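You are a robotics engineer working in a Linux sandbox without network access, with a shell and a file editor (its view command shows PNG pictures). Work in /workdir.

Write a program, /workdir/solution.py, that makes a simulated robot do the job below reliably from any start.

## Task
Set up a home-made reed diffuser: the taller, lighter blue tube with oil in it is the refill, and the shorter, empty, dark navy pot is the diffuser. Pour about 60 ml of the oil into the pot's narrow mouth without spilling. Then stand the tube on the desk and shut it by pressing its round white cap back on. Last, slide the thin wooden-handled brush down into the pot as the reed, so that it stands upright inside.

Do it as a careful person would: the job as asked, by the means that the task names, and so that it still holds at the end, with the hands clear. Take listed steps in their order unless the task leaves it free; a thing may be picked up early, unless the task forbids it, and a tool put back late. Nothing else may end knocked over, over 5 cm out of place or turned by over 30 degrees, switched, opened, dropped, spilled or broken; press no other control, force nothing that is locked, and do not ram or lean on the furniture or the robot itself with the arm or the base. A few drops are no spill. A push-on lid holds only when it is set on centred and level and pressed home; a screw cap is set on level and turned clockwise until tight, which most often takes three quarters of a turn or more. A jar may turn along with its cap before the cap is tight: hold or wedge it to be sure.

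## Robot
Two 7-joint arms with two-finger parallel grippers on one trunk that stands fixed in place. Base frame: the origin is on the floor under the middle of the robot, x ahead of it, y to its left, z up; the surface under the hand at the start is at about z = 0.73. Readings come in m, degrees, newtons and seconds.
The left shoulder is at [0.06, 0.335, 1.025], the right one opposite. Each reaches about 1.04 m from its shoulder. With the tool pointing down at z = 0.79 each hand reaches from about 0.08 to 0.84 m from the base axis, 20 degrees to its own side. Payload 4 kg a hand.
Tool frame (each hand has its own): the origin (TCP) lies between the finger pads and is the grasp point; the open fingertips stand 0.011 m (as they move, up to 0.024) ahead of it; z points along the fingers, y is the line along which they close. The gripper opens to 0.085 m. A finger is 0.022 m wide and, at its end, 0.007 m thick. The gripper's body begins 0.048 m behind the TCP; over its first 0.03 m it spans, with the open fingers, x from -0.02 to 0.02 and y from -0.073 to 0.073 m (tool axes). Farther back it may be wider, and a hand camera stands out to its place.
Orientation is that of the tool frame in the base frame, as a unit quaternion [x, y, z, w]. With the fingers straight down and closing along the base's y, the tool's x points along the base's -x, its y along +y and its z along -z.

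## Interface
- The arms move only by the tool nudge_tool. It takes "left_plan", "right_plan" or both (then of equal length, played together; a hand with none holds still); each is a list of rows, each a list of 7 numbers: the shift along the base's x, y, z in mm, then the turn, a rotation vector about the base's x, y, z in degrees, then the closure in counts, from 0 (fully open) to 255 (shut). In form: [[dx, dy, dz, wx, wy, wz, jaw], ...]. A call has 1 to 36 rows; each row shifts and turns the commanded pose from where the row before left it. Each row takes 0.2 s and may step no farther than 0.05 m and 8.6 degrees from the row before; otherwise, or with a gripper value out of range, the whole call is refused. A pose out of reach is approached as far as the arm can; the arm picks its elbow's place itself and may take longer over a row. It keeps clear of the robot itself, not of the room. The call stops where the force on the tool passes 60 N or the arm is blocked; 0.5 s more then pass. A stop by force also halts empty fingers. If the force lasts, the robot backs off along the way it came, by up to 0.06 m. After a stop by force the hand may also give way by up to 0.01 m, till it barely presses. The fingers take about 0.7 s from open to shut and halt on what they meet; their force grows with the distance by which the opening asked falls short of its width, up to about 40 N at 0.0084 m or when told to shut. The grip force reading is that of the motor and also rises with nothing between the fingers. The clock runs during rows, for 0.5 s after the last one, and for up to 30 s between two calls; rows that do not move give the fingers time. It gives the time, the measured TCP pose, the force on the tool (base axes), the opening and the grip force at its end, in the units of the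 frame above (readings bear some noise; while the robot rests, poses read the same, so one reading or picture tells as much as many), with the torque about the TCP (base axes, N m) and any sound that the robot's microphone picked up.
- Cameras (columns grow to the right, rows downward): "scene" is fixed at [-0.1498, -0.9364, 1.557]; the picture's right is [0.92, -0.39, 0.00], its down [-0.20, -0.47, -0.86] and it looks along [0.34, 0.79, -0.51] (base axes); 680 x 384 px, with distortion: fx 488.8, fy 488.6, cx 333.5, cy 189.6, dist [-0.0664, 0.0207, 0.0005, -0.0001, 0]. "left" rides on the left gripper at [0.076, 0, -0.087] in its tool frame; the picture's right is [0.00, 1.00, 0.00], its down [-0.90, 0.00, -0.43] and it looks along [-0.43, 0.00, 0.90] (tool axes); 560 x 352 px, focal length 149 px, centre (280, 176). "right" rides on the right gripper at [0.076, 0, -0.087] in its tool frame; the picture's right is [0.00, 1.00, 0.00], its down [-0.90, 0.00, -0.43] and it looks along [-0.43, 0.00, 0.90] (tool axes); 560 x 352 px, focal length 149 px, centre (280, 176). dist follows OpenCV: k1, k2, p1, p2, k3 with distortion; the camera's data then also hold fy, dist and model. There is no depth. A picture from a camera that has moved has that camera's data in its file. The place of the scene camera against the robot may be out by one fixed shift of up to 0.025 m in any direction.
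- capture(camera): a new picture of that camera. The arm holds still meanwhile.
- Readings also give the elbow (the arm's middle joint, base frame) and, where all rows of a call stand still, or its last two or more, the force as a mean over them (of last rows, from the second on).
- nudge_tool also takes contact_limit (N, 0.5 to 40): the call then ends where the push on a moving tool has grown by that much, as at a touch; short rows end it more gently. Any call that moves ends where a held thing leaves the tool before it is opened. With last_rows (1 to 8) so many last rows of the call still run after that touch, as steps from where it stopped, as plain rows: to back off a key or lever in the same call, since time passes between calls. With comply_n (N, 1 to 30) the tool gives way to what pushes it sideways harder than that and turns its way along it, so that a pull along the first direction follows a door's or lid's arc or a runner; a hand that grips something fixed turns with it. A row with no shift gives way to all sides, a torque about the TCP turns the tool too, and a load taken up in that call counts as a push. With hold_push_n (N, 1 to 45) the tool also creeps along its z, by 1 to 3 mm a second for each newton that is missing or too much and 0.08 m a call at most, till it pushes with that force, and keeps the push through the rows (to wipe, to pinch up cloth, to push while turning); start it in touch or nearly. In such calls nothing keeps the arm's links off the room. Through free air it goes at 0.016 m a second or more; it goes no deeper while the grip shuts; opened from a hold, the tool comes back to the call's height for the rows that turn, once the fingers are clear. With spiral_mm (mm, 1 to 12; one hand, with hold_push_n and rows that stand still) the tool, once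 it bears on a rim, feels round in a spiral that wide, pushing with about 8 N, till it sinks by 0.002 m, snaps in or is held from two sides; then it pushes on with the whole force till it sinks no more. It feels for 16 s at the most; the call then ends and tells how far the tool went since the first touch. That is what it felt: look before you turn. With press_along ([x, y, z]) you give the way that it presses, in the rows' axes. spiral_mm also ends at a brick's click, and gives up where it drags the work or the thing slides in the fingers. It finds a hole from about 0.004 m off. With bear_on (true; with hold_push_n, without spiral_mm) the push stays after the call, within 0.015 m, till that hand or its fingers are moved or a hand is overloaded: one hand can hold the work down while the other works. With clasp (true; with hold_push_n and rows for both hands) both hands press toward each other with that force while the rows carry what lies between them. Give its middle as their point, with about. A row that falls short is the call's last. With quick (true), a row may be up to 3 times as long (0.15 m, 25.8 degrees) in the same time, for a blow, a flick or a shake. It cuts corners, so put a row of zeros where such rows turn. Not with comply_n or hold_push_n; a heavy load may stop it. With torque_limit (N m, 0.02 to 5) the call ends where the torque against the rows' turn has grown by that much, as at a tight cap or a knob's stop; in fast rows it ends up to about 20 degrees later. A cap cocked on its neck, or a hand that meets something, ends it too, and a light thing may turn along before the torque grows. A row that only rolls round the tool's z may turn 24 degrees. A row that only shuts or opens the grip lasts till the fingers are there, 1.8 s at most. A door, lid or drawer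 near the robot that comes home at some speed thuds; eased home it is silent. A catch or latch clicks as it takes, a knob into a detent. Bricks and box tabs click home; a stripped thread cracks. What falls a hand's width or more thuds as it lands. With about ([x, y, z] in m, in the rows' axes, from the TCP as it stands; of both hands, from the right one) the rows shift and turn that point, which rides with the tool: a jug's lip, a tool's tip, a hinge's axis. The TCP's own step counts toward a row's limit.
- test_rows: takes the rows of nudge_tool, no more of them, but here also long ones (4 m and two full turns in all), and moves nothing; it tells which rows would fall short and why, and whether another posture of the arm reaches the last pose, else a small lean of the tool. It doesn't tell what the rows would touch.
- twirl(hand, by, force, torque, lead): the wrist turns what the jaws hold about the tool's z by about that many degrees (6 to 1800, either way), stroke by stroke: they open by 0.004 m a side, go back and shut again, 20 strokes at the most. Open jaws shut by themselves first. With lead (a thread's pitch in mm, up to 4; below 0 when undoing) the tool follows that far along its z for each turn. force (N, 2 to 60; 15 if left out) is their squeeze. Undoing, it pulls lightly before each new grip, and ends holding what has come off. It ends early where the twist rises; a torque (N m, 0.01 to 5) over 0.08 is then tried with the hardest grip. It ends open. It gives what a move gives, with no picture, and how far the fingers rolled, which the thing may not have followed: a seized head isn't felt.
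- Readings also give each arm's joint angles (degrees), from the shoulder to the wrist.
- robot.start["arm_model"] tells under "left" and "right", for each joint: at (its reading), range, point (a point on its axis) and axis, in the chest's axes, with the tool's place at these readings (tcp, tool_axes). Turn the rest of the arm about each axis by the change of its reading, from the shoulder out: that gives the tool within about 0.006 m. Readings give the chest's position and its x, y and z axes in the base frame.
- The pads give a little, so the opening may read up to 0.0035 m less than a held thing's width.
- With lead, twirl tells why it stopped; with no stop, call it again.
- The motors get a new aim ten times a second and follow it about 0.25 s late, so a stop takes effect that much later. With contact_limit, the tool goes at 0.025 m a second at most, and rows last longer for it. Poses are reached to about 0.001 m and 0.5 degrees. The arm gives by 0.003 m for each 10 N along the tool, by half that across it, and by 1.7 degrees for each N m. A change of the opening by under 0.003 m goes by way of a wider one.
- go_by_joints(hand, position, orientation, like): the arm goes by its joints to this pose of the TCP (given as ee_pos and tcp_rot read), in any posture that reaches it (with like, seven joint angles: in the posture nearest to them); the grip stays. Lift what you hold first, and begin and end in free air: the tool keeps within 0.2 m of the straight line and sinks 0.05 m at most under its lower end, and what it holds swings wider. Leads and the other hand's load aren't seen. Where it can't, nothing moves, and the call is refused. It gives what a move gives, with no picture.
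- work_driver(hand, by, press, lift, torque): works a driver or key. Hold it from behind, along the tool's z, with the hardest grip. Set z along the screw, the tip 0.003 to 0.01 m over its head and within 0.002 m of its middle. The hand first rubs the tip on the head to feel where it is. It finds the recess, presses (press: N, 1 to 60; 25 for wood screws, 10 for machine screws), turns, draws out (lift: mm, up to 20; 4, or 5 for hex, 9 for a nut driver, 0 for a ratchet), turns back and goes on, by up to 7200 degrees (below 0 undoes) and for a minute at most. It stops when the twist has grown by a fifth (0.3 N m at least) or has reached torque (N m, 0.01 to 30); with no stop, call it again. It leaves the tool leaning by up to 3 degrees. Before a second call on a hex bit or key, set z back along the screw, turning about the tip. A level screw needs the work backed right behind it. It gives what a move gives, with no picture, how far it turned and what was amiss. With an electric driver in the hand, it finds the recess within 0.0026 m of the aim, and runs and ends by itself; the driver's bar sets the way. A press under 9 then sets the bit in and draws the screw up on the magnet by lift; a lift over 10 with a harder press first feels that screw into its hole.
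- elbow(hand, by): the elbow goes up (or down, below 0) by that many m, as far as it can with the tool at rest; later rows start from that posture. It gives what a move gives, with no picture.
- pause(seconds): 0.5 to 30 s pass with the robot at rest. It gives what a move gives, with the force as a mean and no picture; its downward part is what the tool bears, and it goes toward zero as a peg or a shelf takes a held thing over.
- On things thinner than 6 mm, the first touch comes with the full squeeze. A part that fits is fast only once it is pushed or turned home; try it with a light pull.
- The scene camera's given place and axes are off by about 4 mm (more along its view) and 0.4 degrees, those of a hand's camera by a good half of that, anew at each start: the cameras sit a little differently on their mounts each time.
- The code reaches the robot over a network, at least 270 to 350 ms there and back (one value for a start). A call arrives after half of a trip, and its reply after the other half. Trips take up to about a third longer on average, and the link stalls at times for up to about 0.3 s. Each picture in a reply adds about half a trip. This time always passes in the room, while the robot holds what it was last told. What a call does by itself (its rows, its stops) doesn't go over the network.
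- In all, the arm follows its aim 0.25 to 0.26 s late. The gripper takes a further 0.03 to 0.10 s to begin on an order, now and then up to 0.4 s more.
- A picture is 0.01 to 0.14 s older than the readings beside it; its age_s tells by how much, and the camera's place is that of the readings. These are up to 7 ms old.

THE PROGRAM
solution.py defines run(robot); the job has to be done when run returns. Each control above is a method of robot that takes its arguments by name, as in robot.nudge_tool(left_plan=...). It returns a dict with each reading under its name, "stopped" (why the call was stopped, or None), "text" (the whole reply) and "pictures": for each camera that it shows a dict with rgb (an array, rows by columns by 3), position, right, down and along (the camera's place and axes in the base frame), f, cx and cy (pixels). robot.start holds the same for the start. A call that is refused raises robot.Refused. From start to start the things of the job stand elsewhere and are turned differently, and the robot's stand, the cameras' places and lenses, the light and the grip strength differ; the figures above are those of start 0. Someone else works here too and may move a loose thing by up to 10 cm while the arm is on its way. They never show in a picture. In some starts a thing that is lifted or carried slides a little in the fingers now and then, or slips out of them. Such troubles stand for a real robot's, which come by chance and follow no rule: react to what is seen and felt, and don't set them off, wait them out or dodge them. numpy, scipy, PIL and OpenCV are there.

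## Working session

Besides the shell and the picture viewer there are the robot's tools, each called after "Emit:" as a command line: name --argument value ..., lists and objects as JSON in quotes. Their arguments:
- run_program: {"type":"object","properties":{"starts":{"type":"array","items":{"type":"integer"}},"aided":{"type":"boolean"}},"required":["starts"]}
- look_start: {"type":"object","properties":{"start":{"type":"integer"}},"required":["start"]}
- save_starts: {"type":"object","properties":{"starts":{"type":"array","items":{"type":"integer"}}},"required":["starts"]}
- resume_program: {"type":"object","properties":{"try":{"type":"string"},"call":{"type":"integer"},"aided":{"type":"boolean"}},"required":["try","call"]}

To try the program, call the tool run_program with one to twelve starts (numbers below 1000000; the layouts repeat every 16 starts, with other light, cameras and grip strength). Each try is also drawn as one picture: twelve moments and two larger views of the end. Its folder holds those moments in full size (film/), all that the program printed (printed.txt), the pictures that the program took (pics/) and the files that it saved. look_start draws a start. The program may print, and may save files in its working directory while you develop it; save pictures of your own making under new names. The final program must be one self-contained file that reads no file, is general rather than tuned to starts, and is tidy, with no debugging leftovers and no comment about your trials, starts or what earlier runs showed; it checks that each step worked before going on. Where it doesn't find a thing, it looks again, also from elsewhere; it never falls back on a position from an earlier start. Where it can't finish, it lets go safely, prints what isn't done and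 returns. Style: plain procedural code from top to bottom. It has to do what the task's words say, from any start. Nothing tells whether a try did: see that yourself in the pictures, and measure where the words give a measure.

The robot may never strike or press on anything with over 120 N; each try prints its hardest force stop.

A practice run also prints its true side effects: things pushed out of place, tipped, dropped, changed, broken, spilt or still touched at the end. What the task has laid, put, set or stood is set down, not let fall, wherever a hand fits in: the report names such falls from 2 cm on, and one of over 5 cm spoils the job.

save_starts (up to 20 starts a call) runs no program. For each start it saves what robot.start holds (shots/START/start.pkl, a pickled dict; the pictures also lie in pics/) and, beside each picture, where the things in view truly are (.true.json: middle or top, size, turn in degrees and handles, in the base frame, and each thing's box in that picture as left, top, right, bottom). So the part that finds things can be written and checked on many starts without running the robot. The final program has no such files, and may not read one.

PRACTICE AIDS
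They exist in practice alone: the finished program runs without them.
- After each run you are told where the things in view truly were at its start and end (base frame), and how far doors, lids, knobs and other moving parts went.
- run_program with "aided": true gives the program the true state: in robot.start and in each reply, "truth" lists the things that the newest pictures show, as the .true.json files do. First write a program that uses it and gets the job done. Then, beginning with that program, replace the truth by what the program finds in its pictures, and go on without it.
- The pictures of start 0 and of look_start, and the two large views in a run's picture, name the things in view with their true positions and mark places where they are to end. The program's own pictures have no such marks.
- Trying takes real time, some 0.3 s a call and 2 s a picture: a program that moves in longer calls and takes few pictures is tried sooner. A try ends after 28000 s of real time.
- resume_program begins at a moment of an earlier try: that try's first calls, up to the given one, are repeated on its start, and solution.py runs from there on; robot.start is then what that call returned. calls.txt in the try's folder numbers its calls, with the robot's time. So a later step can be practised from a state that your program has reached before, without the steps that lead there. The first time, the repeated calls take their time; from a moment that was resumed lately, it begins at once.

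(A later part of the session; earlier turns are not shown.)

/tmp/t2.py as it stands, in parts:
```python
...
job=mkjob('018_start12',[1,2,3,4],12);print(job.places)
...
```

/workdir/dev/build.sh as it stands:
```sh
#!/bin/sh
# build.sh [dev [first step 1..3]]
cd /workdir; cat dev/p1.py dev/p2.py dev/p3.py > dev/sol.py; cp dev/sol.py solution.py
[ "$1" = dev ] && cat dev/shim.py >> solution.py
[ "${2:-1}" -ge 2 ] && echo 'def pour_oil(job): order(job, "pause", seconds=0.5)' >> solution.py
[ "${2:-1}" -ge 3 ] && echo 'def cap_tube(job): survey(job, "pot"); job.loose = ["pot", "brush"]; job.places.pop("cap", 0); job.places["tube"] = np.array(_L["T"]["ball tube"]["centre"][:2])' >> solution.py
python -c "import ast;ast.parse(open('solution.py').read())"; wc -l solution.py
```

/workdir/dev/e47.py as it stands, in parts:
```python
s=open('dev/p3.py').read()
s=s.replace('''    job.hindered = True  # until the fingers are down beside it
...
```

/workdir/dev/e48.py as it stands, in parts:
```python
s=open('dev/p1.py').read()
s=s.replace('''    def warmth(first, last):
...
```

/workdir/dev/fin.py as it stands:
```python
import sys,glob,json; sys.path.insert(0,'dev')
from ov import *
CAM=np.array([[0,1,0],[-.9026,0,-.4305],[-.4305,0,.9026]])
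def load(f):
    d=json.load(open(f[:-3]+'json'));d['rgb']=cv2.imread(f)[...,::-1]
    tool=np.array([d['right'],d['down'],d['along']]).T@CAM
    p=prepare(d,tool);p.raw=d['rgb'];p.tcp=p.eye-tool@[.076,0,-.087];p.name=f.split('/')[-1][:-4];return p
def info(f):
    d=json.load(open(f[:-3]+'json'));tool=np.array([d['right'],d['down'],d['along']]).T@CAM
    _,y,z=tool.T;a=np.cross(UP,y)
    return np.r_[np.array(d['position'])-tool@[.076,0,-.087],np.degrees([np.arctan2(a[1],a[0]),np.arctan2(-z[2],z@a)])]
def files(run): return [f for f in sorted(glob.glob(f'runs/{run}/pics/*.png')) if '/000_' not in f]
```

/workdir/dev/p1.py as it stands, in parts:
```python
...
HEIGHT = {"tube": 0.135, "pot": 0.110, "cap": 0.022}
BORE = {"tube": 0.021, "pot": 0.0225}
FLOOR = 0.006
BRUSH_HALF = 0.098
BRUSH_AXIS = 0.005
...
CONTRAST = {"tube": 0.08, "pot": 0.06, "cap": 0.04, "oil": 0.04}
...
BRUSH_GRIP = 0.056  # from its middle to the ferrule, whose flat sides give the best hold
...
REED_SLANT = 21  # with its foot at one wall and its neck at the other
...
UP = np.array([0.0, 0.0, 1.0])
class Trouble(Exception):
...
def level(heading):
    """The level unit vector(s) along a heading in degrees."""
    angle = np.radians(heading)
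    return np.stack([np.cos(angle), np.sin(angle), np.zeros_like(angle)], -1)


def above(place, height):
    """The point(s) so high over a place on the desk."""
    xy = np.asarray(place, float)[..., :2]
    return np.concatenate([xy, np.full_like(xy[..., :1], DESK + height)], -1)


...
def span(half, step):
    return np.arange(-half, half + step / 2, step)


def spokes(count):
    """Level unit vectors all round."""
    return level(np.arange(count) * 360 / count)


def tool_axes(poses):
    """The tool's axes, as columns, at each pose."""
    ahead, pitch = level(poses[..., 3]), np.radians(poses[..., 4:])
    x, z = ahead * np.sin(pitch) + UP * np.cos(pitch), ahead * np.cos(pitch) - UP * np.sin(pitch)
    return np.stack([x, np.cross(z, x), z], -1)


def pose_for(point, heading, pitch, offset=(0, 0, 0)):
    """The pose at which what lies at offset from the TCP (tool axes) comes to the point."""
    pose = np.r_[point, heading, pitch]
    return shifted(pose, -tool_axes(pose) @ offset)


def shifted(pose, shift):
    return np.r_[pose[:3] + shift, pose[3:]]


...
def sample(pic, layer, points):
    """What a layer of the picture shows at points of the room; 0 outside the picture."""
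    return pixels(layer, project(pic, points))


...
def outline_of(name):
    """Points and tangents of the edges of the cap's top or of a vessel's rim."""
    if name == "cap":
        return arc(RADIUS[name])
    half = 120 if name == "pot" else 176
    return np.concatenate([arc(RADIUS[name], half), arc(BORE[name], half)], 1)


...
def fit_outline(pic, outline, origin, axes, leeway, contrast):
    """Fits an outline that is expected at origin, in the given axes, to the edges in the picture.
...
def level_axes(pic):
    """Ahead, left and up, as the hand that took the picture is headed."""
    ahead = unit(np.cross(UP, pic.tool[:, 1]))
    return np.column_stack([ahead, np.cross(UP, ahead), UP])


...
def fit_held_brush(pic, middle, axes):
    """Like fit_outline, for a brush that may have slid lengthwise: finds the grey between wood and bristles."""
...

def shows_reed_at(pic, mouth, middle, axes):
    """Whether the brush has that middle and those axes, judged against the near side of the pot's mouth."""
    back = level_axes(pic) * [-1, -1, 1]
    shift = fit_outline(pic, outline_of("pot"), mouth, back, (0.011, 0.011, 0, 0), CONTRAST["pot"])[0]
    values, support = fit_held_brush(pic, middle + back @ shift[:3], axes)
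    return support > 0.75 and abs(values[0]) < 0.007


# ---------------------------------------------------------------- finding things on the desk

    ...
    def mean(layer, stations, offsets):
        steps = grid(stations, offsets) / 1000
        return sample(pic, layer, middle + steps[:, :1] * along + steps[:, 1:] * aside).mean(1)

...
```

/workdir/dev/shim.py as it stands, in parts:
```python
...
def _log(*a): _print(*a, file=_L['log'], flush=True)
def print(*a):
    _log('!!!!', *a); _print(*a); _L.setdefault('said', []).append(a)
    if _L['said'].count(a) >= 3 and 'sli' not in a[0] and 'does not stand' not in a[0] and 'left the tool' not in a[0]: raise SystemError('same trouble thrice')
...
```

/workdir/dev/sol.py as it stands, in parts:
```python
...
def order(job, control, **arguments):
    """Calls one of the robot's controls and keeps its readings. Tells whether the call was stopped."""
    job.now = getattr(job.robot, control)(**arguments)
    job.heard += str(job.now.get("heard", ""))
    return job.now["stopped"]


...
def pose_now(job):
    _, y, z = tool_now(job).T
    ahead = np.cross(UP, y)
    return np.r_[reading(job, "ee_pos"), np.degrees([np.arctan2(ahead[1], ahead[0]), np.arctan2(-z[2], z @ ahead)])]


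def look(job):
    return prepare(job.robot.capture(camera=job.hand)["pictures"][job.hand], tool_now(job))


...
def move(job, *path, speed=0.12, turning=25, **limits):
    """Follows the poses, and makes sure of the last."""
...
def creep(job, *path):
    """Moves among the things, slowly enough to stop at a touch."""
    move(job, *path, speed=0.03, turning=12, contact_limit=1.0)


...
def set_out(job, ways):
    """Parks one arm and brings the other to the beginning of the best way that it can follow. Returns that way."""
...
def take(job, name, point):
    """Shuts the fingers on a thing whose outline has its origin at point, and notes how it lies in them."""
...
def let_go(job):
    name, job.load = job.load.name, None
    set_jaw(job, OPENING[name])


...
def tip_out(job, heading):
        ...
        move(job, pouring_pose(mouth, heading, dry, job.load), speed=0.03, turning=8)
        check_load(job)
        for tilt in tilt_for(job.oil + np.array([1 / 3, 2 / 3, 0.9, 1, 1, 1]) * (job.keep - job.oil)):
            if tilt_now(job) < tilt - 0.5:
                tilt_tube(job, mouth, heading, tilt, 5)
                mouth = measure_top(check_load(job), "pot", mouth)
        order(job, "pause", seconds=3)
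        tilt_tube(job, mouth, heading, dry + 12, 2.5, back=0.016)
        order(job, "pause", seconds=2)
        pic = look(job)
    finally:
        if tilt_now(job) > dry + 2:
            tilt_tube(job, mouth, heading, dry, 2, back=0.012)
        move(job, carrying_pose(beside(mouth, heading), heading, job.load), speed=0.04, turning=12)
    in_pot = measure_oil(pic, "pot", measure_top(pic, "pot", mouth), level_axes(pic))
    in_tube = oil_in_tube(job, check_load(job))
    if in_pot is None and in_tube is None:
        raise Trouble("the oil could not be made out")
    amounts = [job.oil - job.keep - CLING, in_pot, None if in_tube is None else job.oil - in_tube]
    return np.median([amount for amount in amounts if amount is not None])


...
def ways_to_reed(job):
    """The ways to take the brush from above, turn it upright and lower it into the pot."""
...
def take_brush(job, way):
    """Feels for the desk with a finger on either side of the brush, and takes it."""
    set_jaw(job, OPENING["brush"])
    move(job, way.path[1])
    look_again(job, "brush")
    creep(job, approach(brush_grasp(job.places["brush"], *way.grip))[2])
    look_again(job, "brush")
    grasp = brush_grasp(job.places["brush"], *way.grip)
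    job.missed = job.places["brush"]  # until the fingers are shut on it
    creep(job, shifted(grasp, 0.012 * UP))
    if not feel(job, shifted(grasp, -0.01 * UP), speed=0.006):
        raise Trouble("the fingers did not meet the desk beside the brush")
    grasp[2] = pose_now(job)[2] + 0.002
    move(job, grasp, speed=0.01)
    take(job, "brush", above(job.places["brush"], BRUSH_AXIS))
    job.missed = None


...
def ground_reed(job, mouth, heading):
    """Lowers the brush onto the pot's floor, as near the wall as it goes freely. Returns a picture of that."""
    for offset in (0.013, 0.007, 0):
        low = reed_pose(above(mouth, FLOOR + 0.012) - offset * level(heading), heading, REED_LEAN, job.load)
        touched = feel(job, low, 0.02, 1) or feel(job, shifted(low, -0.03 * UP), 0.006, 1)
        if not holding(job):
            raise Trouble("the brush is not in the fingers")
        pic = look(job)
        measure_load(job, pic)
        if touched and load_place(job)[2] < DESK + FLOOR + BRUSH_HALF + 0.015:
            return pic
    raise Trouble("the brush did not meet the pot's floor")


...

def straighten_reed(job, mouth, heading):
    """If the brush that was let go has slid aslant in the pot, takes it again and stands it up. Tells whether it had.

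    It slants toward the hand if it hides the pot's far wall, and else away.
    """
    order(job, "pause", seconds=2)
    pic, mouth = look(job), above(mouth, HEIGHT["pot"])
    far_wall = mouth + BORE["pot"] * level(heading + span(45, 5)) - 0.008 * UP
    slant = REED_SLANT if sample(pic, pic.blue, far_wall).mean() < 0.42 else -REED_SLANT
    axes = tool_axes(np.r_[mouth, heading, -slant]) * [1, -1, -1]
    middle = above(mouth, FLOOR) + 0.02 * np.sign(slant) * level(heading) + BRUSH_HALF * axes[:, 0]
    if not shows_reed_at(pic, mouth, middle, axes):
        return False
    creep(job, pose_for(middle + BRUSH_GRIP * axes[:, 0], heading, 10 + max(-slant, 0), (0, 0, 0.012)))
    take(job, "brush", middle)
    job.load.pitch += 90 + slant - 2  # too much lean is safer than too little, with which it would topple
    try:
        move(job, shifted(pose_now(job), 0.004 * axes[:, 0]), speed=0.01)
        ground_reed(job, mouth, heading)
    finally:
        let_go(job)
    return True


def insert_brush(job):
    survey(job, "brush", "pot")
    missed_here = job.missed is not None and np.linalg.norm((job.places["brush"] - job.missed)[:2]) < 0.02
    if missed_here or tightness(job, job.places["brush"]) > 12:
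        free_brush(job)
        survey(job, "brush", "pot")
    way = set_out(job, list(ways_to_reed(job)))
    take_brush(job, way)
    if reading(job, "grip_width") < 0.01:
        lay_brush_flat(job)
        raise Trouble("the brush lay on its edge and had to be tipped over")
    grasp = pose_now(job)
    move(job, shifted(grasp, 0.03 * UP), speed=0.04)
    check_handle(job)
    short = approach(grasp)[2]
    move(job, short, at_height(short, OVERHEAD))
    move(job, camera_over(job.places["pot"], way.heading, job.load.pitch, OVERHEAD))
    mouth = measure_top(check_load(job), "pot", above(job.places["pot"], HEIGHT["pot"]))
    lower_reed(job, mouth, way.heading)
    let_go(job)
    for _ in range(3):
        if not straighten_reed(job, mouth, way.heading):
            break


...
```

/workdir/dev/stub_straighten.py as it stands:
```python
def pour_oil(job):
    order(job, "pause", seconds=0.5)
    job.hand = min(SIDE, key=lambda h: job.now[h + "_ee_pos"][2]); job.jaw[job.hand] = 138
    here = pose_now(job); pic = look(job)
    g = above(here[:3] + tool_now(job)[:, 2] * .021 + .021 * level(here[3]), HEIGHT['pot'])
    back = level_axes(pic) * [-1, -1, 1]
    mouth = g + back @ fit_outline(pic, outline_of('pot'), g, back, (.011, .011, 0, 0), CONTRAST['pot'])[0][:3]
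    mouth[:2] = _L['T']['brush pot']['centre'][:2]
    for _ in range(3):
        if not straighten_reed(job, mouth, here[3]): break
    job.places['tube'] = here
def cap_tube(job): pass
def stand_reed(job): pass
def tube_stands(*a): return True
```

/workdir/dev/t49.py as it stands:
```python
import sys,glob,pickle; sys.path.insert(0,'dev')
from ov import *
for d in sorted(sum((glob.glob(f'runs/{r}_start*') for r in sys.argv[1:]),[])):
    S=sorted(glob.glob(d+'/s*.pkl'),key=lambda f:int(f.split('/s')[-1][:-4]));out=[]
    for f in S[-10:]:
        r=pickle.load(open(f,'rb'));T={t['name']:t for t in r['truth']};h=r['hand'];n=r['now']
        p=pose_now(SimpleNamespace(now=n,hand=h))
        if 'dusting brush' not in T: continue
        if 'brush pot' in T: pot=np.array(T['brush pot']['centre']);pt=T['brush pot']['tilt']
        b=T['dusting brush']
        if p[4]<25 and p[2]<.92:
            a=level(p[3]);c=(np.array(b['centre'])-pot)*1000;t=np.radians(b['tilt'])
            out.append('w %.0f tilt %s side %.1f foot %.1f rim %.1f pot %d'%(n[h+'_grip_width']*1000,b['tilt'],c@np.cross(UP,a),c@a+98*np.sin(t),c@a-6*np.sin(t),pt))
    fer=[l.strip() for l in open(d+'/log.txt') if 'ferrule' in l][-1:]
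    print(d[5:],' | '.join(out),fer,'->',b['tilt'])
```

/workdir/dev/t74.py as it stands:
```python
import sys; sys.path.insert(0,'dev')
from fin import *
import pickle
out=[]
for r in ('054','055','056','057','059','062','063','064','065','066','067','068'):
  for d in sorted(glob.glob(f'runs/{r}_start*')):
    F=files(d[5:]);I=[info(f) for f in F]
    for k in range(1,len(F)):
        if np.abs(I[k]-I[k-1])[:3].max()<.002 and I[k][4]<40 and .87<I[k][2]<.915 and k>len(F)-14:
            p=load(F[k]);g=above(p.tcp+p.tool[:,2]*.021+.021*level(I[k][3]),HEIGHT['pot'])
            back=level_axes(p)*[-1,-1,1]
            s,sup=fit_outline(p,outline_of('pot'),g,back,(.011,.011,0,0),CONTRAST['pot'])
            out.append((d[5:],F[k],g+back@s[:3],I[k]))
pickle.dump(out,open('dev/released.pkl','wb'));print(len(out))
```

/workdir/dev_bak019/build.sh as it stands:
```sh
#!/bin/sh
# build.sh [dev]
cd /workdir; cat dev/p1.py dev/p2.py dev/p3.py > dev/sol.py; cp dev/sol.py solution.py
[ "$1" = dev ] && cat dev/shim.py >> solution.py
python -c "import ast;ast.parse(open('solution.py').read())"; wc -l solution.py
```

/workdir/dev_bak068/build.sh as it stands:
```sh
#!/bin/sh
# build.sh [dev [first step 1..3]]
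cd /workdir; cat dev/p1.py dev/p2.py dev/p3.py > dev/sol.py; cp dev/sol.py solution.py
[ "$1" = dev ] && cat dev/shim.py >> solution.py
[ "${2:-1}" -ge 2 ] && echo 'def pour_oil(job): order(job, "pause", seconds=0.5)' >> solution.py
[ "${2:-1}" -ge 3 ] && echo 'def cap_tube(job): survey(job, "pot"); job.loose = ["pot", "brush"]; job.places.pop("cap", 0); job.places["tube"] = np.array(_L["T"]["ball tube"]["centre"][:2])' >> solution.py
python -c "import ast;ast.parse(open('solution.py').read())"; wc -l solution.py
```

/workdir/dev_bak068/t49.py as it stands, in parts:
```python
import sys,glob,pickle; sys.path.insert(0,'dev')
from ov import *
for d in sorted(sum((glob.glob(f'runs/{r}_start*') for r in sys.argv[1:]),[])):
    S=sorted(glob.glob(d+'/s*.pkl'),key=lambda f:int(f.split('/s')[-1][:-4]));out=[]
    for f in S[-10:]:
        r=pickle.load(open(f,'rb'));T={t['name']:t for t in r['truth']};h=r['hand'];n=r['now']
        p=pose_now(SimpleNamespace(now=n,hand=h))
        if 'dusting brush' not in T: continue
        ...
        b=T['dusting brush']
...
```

```bash
cd /workdir && sed -i "s/'067','068')/'067','068','069','071','072')/" dev/t74.py && python dev/t74.py && cat > dev/e49.py <<'E'
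s=open('dev/p1.py').read()
a=s.index('def shows_reed_at');b=s.index('# ---------------------------------------------------------------- finding things on the desk')
s=s[:a]+'''def slanted_reed(pot, heading, slant):
    """The middle and the axes of a brush that stands right across the pot, slanting against the heading."""
    axes = tool_axes(np.array([0, 0, 0, heading, -slant])) * [1, -1, -1]
    return above(pot, FLOOR) + 0.02 * np.sign(slant) * level(heading) + BRUSH_HALF * axes[:, 0], axes


def measure_slant(pic, pot, heading):
    """The heading and slant of a brush that has slid toward the hand or toppled to the pot's far wall, or else None.

    It is judged against the near side of the pot's mouth. A brush that has toppled hides little of the far wall.
    """
    mouth, back = above(pot, HEIGHT["pot"]), level_axes(pic) * [-1, -1, 1]
    mouth += back @ fit_outline(pic, outline_of("pot"), mouth, back, (0.011, 0.011, 0, 0), CONTRAST["pot"])[0][:3]
    headings, slant = heading + span(60, 3), REED_SLANT
    hidden = 1.001 - sample(pic, pic.blue, mouth + BORE["pot"] * level(headings) - 0.008 * UP)
    if hidden.mean() < 0.4:
        heading, slant = np.average(headings, weights=hidden), -REED_SLANT
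    values, support = fit_held_brush(pic, *slanted_reed(mouth, heading, slant))
    return (heading, slant) if support > 0.75 and abs(values[0]) < 0.007 else None


'''+s[b:]
open('dev/p1.py','w').write(s)
s=open('dev/p3.py').read()
a=s.index('def straighten_reed');b=s.index('def insert_brush')
s=s[:a]+'''def straighten_reed(job, mouth, heading, slant):
    """Takes a brush that stands aslant in the pot and stands it up."""
    middle, axes = slanted_reed(mouth, heading, slant)
    creep(job, pose_for(middle + BRUSH_GRIP * axes[:, 0], heading, 10 + max(-slant, 0), (0, 0, 0.012)))
    take(job, "brush", middle)
    job.load.pitch += 90 + slant - 2  # too much lean is safer than too little, with which it would topple
    try:
        move(job, shifted(pose_now(job), 0.004 * axes[:, 0]), speed=0.01)
        ground_reed(job, mouth, heading)
    finally:
        let_go(job)


'''+s[b:]
s=s.replace('''        if not straighten_reed(job, mouth, way.heading):
            break
''','''        order(job, "pause", seconds=2)
        aslant = measure_slant(look(job), mouth, pose_now(job)[3])
        if not aslant:
            break
        straighten_reed(job, mouth, *aslant)
''').replace("for offset in (0.013, 0.007, 0):","for offset in (0.0115, 0.006, 0):")
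s=s.replace('''    job.missed = job.places["brush"]  # until the fingers are shut on it
''','').replace('''    take(job, "brush", above(job.places["brush"], BRUSH_AXIS))
    job.missed = None
''','''    take(job, "brush", above(job.places["brush"], BRUSH_AXIS))
''').replace('''    way = set_out(job, list(ways_to_reed(job)))
    take_brush(job, way)
''','''    job.missed = job.places["brush"]  # until the fingers are shut on it
    way = set_out(job, list(ways_to_reed(job)))
    take_brush(job, way)
    job.missed = None
''')
open('dev/p3.py','w').write(s)
E
cp -r dev dev_bak072; python dev/e49.py; cat dev/p1.py dev/p2.py dev/p3.py > dev/sol.py; cat > dev/t81.py <<'E'
import sys; sys.path.insert(0,'dev')
from fin import *
import pickle
o=[]
for run,f,mouth,pose in pickle.load(open('dev/released.pkl','rb')):
    p=load(f);H=pose[3]+span(60,3)
    h=1.001-sample(p,p.blue,mouth+BORE['pot']*level(H)-.008*UP)
    R=[measure_slant(p,mouth+d,pose[3]) for d in [0*UP,*(.005*spokes(4))]]
    v,s=fit_held_brush(p,*slanted_reed(mouth,np.average(H,weights=h),-21))
    if any(R) or h.mean()<.58: print(run,p.name,'hid %.2f far %.1f %.2f'%(h.mean(),v[0]*1000,s),''.join(str(int(x*9)) for x in h),[r and (round(r[0]-pose[3]),r[1]) for r in R])
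E
python dev/t81.py
```

```text
101
055_start122 161_right hid 0.78 far 13.0 0.04 00006999999999999999999999999999999830000 [(0, 21), (0, 21), (0, 21), (0, 21), (0, 21)]
055_start122 162_right hid 0.78 far -15.0 0.08 00006999999999999999999999999999999830000 [(0, 21), (0, 21), (0, 21), (0, 21), (0, 21)]
059_start129 278_right hid 0.35 far 5.0 0.46 00000000000000029999999999999620000000000 [None, None, None, None, None]
063_start148 172_right hid 0.56 far -2.5 0.62 00000000079999999999999999999997200000000 [None, None, None, None, None]
065_start163 161_left hid 0.48 far 1.0 0.29 99999999999999999996000000000000000000000 [None, None, None, None, None]
068_start176 171_left hid 0.58 far -12.0 0.25 00000000069999999999999999999999700000000 [None, None, None, None, None]
068_start181 156_right hid 0.32 far -1.0 1.37 00000000000699999999999930000000000000000 [(-8, -21), (-8, -21), (-8, -21), (-8, -21), (-8, -21)]
069_start181 160_right hid 0.32 far -1.0 1.29 00000000000699999999999940000000000000000 [(-8, -21), (-8, -21), (-8, -21), (-9, -21), (-8, -21)]
072_start201 156_right hid 0.33 far 0.5 1.21 00000000000000000019999999999998300000000 [(15, -21), (14, -21), (18, -21), (19, -21), (14, -21)]
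```

```bash
cd /workdir && sed -i 's/hidden = 1.001 - sample/hidden = 1 - sample/; s/if hidden.mean() < 0.4:/if 0 < hidden.mean() < 0.44:/' dev/p1.py && python - <<'E'
s=open('dev/stub_straighten.py').read()
s=s.replace('''        if not straighten_reed(job, mouth, here[3]): break
''','''        order(job, "pause", seconds=2)
        aslant = measure_slant(look(job), mouth, pose_now(job)[3]); _log('ASLANT', aslant)
        if not aslant: break
        straighten_reed(job, mouth, *aslant)
''').replace("['centre'][:2]\n","['centre'][:2]; mouth = mouth - .004 * level(here[3])\n")
open('dev/stub_straighten.py','w').write(s)
E
dev/build.sh dev; cat dev/stub_straighten.py >> solution.py; tail -19 runs/072_start201/calls.txt | head -8
```

```text
1443 solution.py
122 304.3 s nudge_tool
123 308.1 s nudge_tool
124 308.5 s capture
125 310.5 s nudge_tool
126 313.3 s pause
127 313.7 s capture
128 316.3 s nudge_tool
129 319.6 s nudge_tool
```

Emit:
resume_program --try "072_start201" --call 125 --aided true

```text
start 201: the program ran to its end; ended at 351 s after 20 calls; force stops 0; side effects: none; picture: runs/073_start201/film.png
truly, at the start (base frame, m): ball tube middle [0.456, -0.059, 0.797], turned -24.0 degrees; brush pot middle [0.567, -0.033, 0.785], turned -17.0 degrees; dusting brush middle [0.45, -0.272, 0.734], turned -180.0 degrees; brush pot top [0.567, -0.033, 0.736], turned -17.0 degrees; ball tube cap middle [0.4, -0.2, 0.741], turned 180.0 degrees; sponge middle [0.595, 0.08, 0.746]; mug middle [0.62, 0.25, 0.777], turned -140.0 degrees
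truly, at the end (base frame, m): ball tube middle [0.438, -0.009, 0.797], turned -23.0 degrees; brush pot middle [0.567, -0.033, 0.785], turned -17.0 degrees; dusting brush middle [0.572, -0.052, 0.834], turned -150.0 degrees; brush pot top [0.567, -0.033, 0.736], turned -17.0 degrees; ball tube cap middle [0.438, -0.009, 0.869], turned -180.0 degrees; plastic tub middle [0.867, -0.038, 0.956], turned 180.0 degrees; table tennis ball middle [0.62, -0.165, 0.754], turned -15.0 degrees; table tennis ball middle [0.648, -0.12, 0.754], turned -112.0 degrees; table tennis ball middle [0.7, -0.115, 0.754], turned 151.0 degrees; table tennis ball middle [0.69, -0.175, 0.754], turned 82.0 degrees; table tennis ball middle [0.635, -0.23, 0.754], turned 179.0 degrees; ball tray middle [0.66, -0.18, 0.746], turned 180.0 degrees; wooden riser middle [0.867, -0.038, 0.809], turned 180.0 degrees; cracked ball middle [0.696, -0.247, 0.751], turned -83.0 degrees; table tennis ball middle [0.992, -0.12, 1.046], turned 44.0 degrees; sponge middle [0.595, 0.08, 0.746]
```

```bash
cd /workdir && sed 's/q \[[^]]*\]//' runs/073_start201/log.txt | cut -c1-130 | sed -n 6,24p; python dev/t49.py 073; dev/build.sh; awk 'length>120' solution.py; grep -c "truth\|_L\b\|open(" solution.py; cp solution.py dev/final_v11.py; grep -n "shows_reed_at" solution.py; sed -n '/^def insert_brush/,/^def stand_reed/p' solution.py
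```

```text
     fit1 pic2 [-2.   0.3  0.   0. ] sup 0.47 cpu 0.1
     ferrule 0.5 sup 1.25
ASLANT (np.float64(106.24068681996958), -21)
  c5 t320 nudge r [559.7 -13.  885.8 106.   30.8] w39.3 F [-1.3, 0.6, 0.8]   
  c6 t322 nudge r [559.6 -13.2 885.6 106.   30.6] w19.2 F [-0.14, 0.0, -0.07]   
  c7 t324 nudge r [559.2 -12.  889.4 106.   30.6] w19.2 F [-0.4, 0.3, -0.3]   
  c8 t328 nudge r [576.1 -69.2 902.3 106.2   4.7] w19.2 F [0.1, -0.1, -0.3]   
  c9 t332 nudge r [576.3 -69.2 888.4 106.2   4.7] w19.2 F [-0.8, 0.3, 0.6]   STOP stopped in row 14 (right hand): the force on the
  pic 3
     ferrule 1.5 sup 1.51
     load brush [-53.5   0.8  21. ] pitch 97.6 slid 1.5 tilt -92.9 at [572.9 -53.  833.4] TRUE [0.572, -0.051, 0.834] tilt 5
  c11 t334 nudge r [576.2 -69.2 888.4 106.2   4.7] w39.0 F [0.06, 0.01, -0.03]   
  c12 t337 pause r [576.2 -69.2 888.4 106.2   4.7] w39.0 F [0.01, 0.08, -0.08]   
  pic 4
     fit2 pic4 [-1.9  1.3 -0.   0. ] sup 0.56 cpu 0.1
     ferrule -16.0 sup 0.02
ASLANT None
  c14 t340 nudge r [ 591.2 -121.5  892.8  106.2    4.7] w39.0 F [0.6, -0.2, 0.5]   
  c15 t344 nudge r [ 590.9 -121.2 1100.   106.1   60.2] w39.0 F [0.3, -0.1, -0.9]   
073_start201 w 39 tilt 21 side 5.0 foot 49.1 rim 11.9 pot 0 | w 39 tilt 21 side 5.0 foot 49.1 rim 11.9 pot 0 | w 19 tilt 5 side 0.2 foot -10.1 rim -19.2 pot 0 | w 39 tilt 6 side 0.5 foot -9.4 rim -20.3 pot 0 ['ferrule -16.0 sup 0.02'] -> 6
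1388 solution.py
0
def insert_brush(job):
    survey(job, "brush", "pot")
    missed_here = job.missed is not None and np.linalg.norm((job.places["brush"] - job.missed)[:2]) < 0.02
    if missed_here or tightness(job, job.places["brush"]) > 12:
        free_brush(job)
        survey(job, "brush", "pot")
    job.missed = job.places["brush"]  # until the fingers are shut on it
    way = set_out(job, list(ways_to_reed(job)))
    take_brush(job, way)
    job.missed = None
    if reading(job, "grip_width") < 0.01:
        lay_brush_flat(job)
        raise Trouble("the brush lay on its edge and had to be tipped over")
    grasp = pose_now(job)
    move(job, shifted(grasp, 0.03 * UP), speed=0.04)
    check_handle(job)
    short = approach(grasp)[2]
    move(job, short, at_height(short, OVERHEAD))
    move(job, camera_over(job.places["pot"], way.heading, job.load.pitch, OVERHEAD))
    mouth = measure_top(check_load(job), "pot", above(job.places["pot"], HEIGHT["pot"]))
    lower_reed(job, mouth, way.heading)
    let_go(job)
    for _ in range(3):
        order(job, "pause", seconds=2)
        aslant = measure_slant(look(job), mouth, pose_now(job)[3])
        if not aslant:
            break
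        straighten_reed(job, mouth, *aslant)


def stand_reed(job):
```

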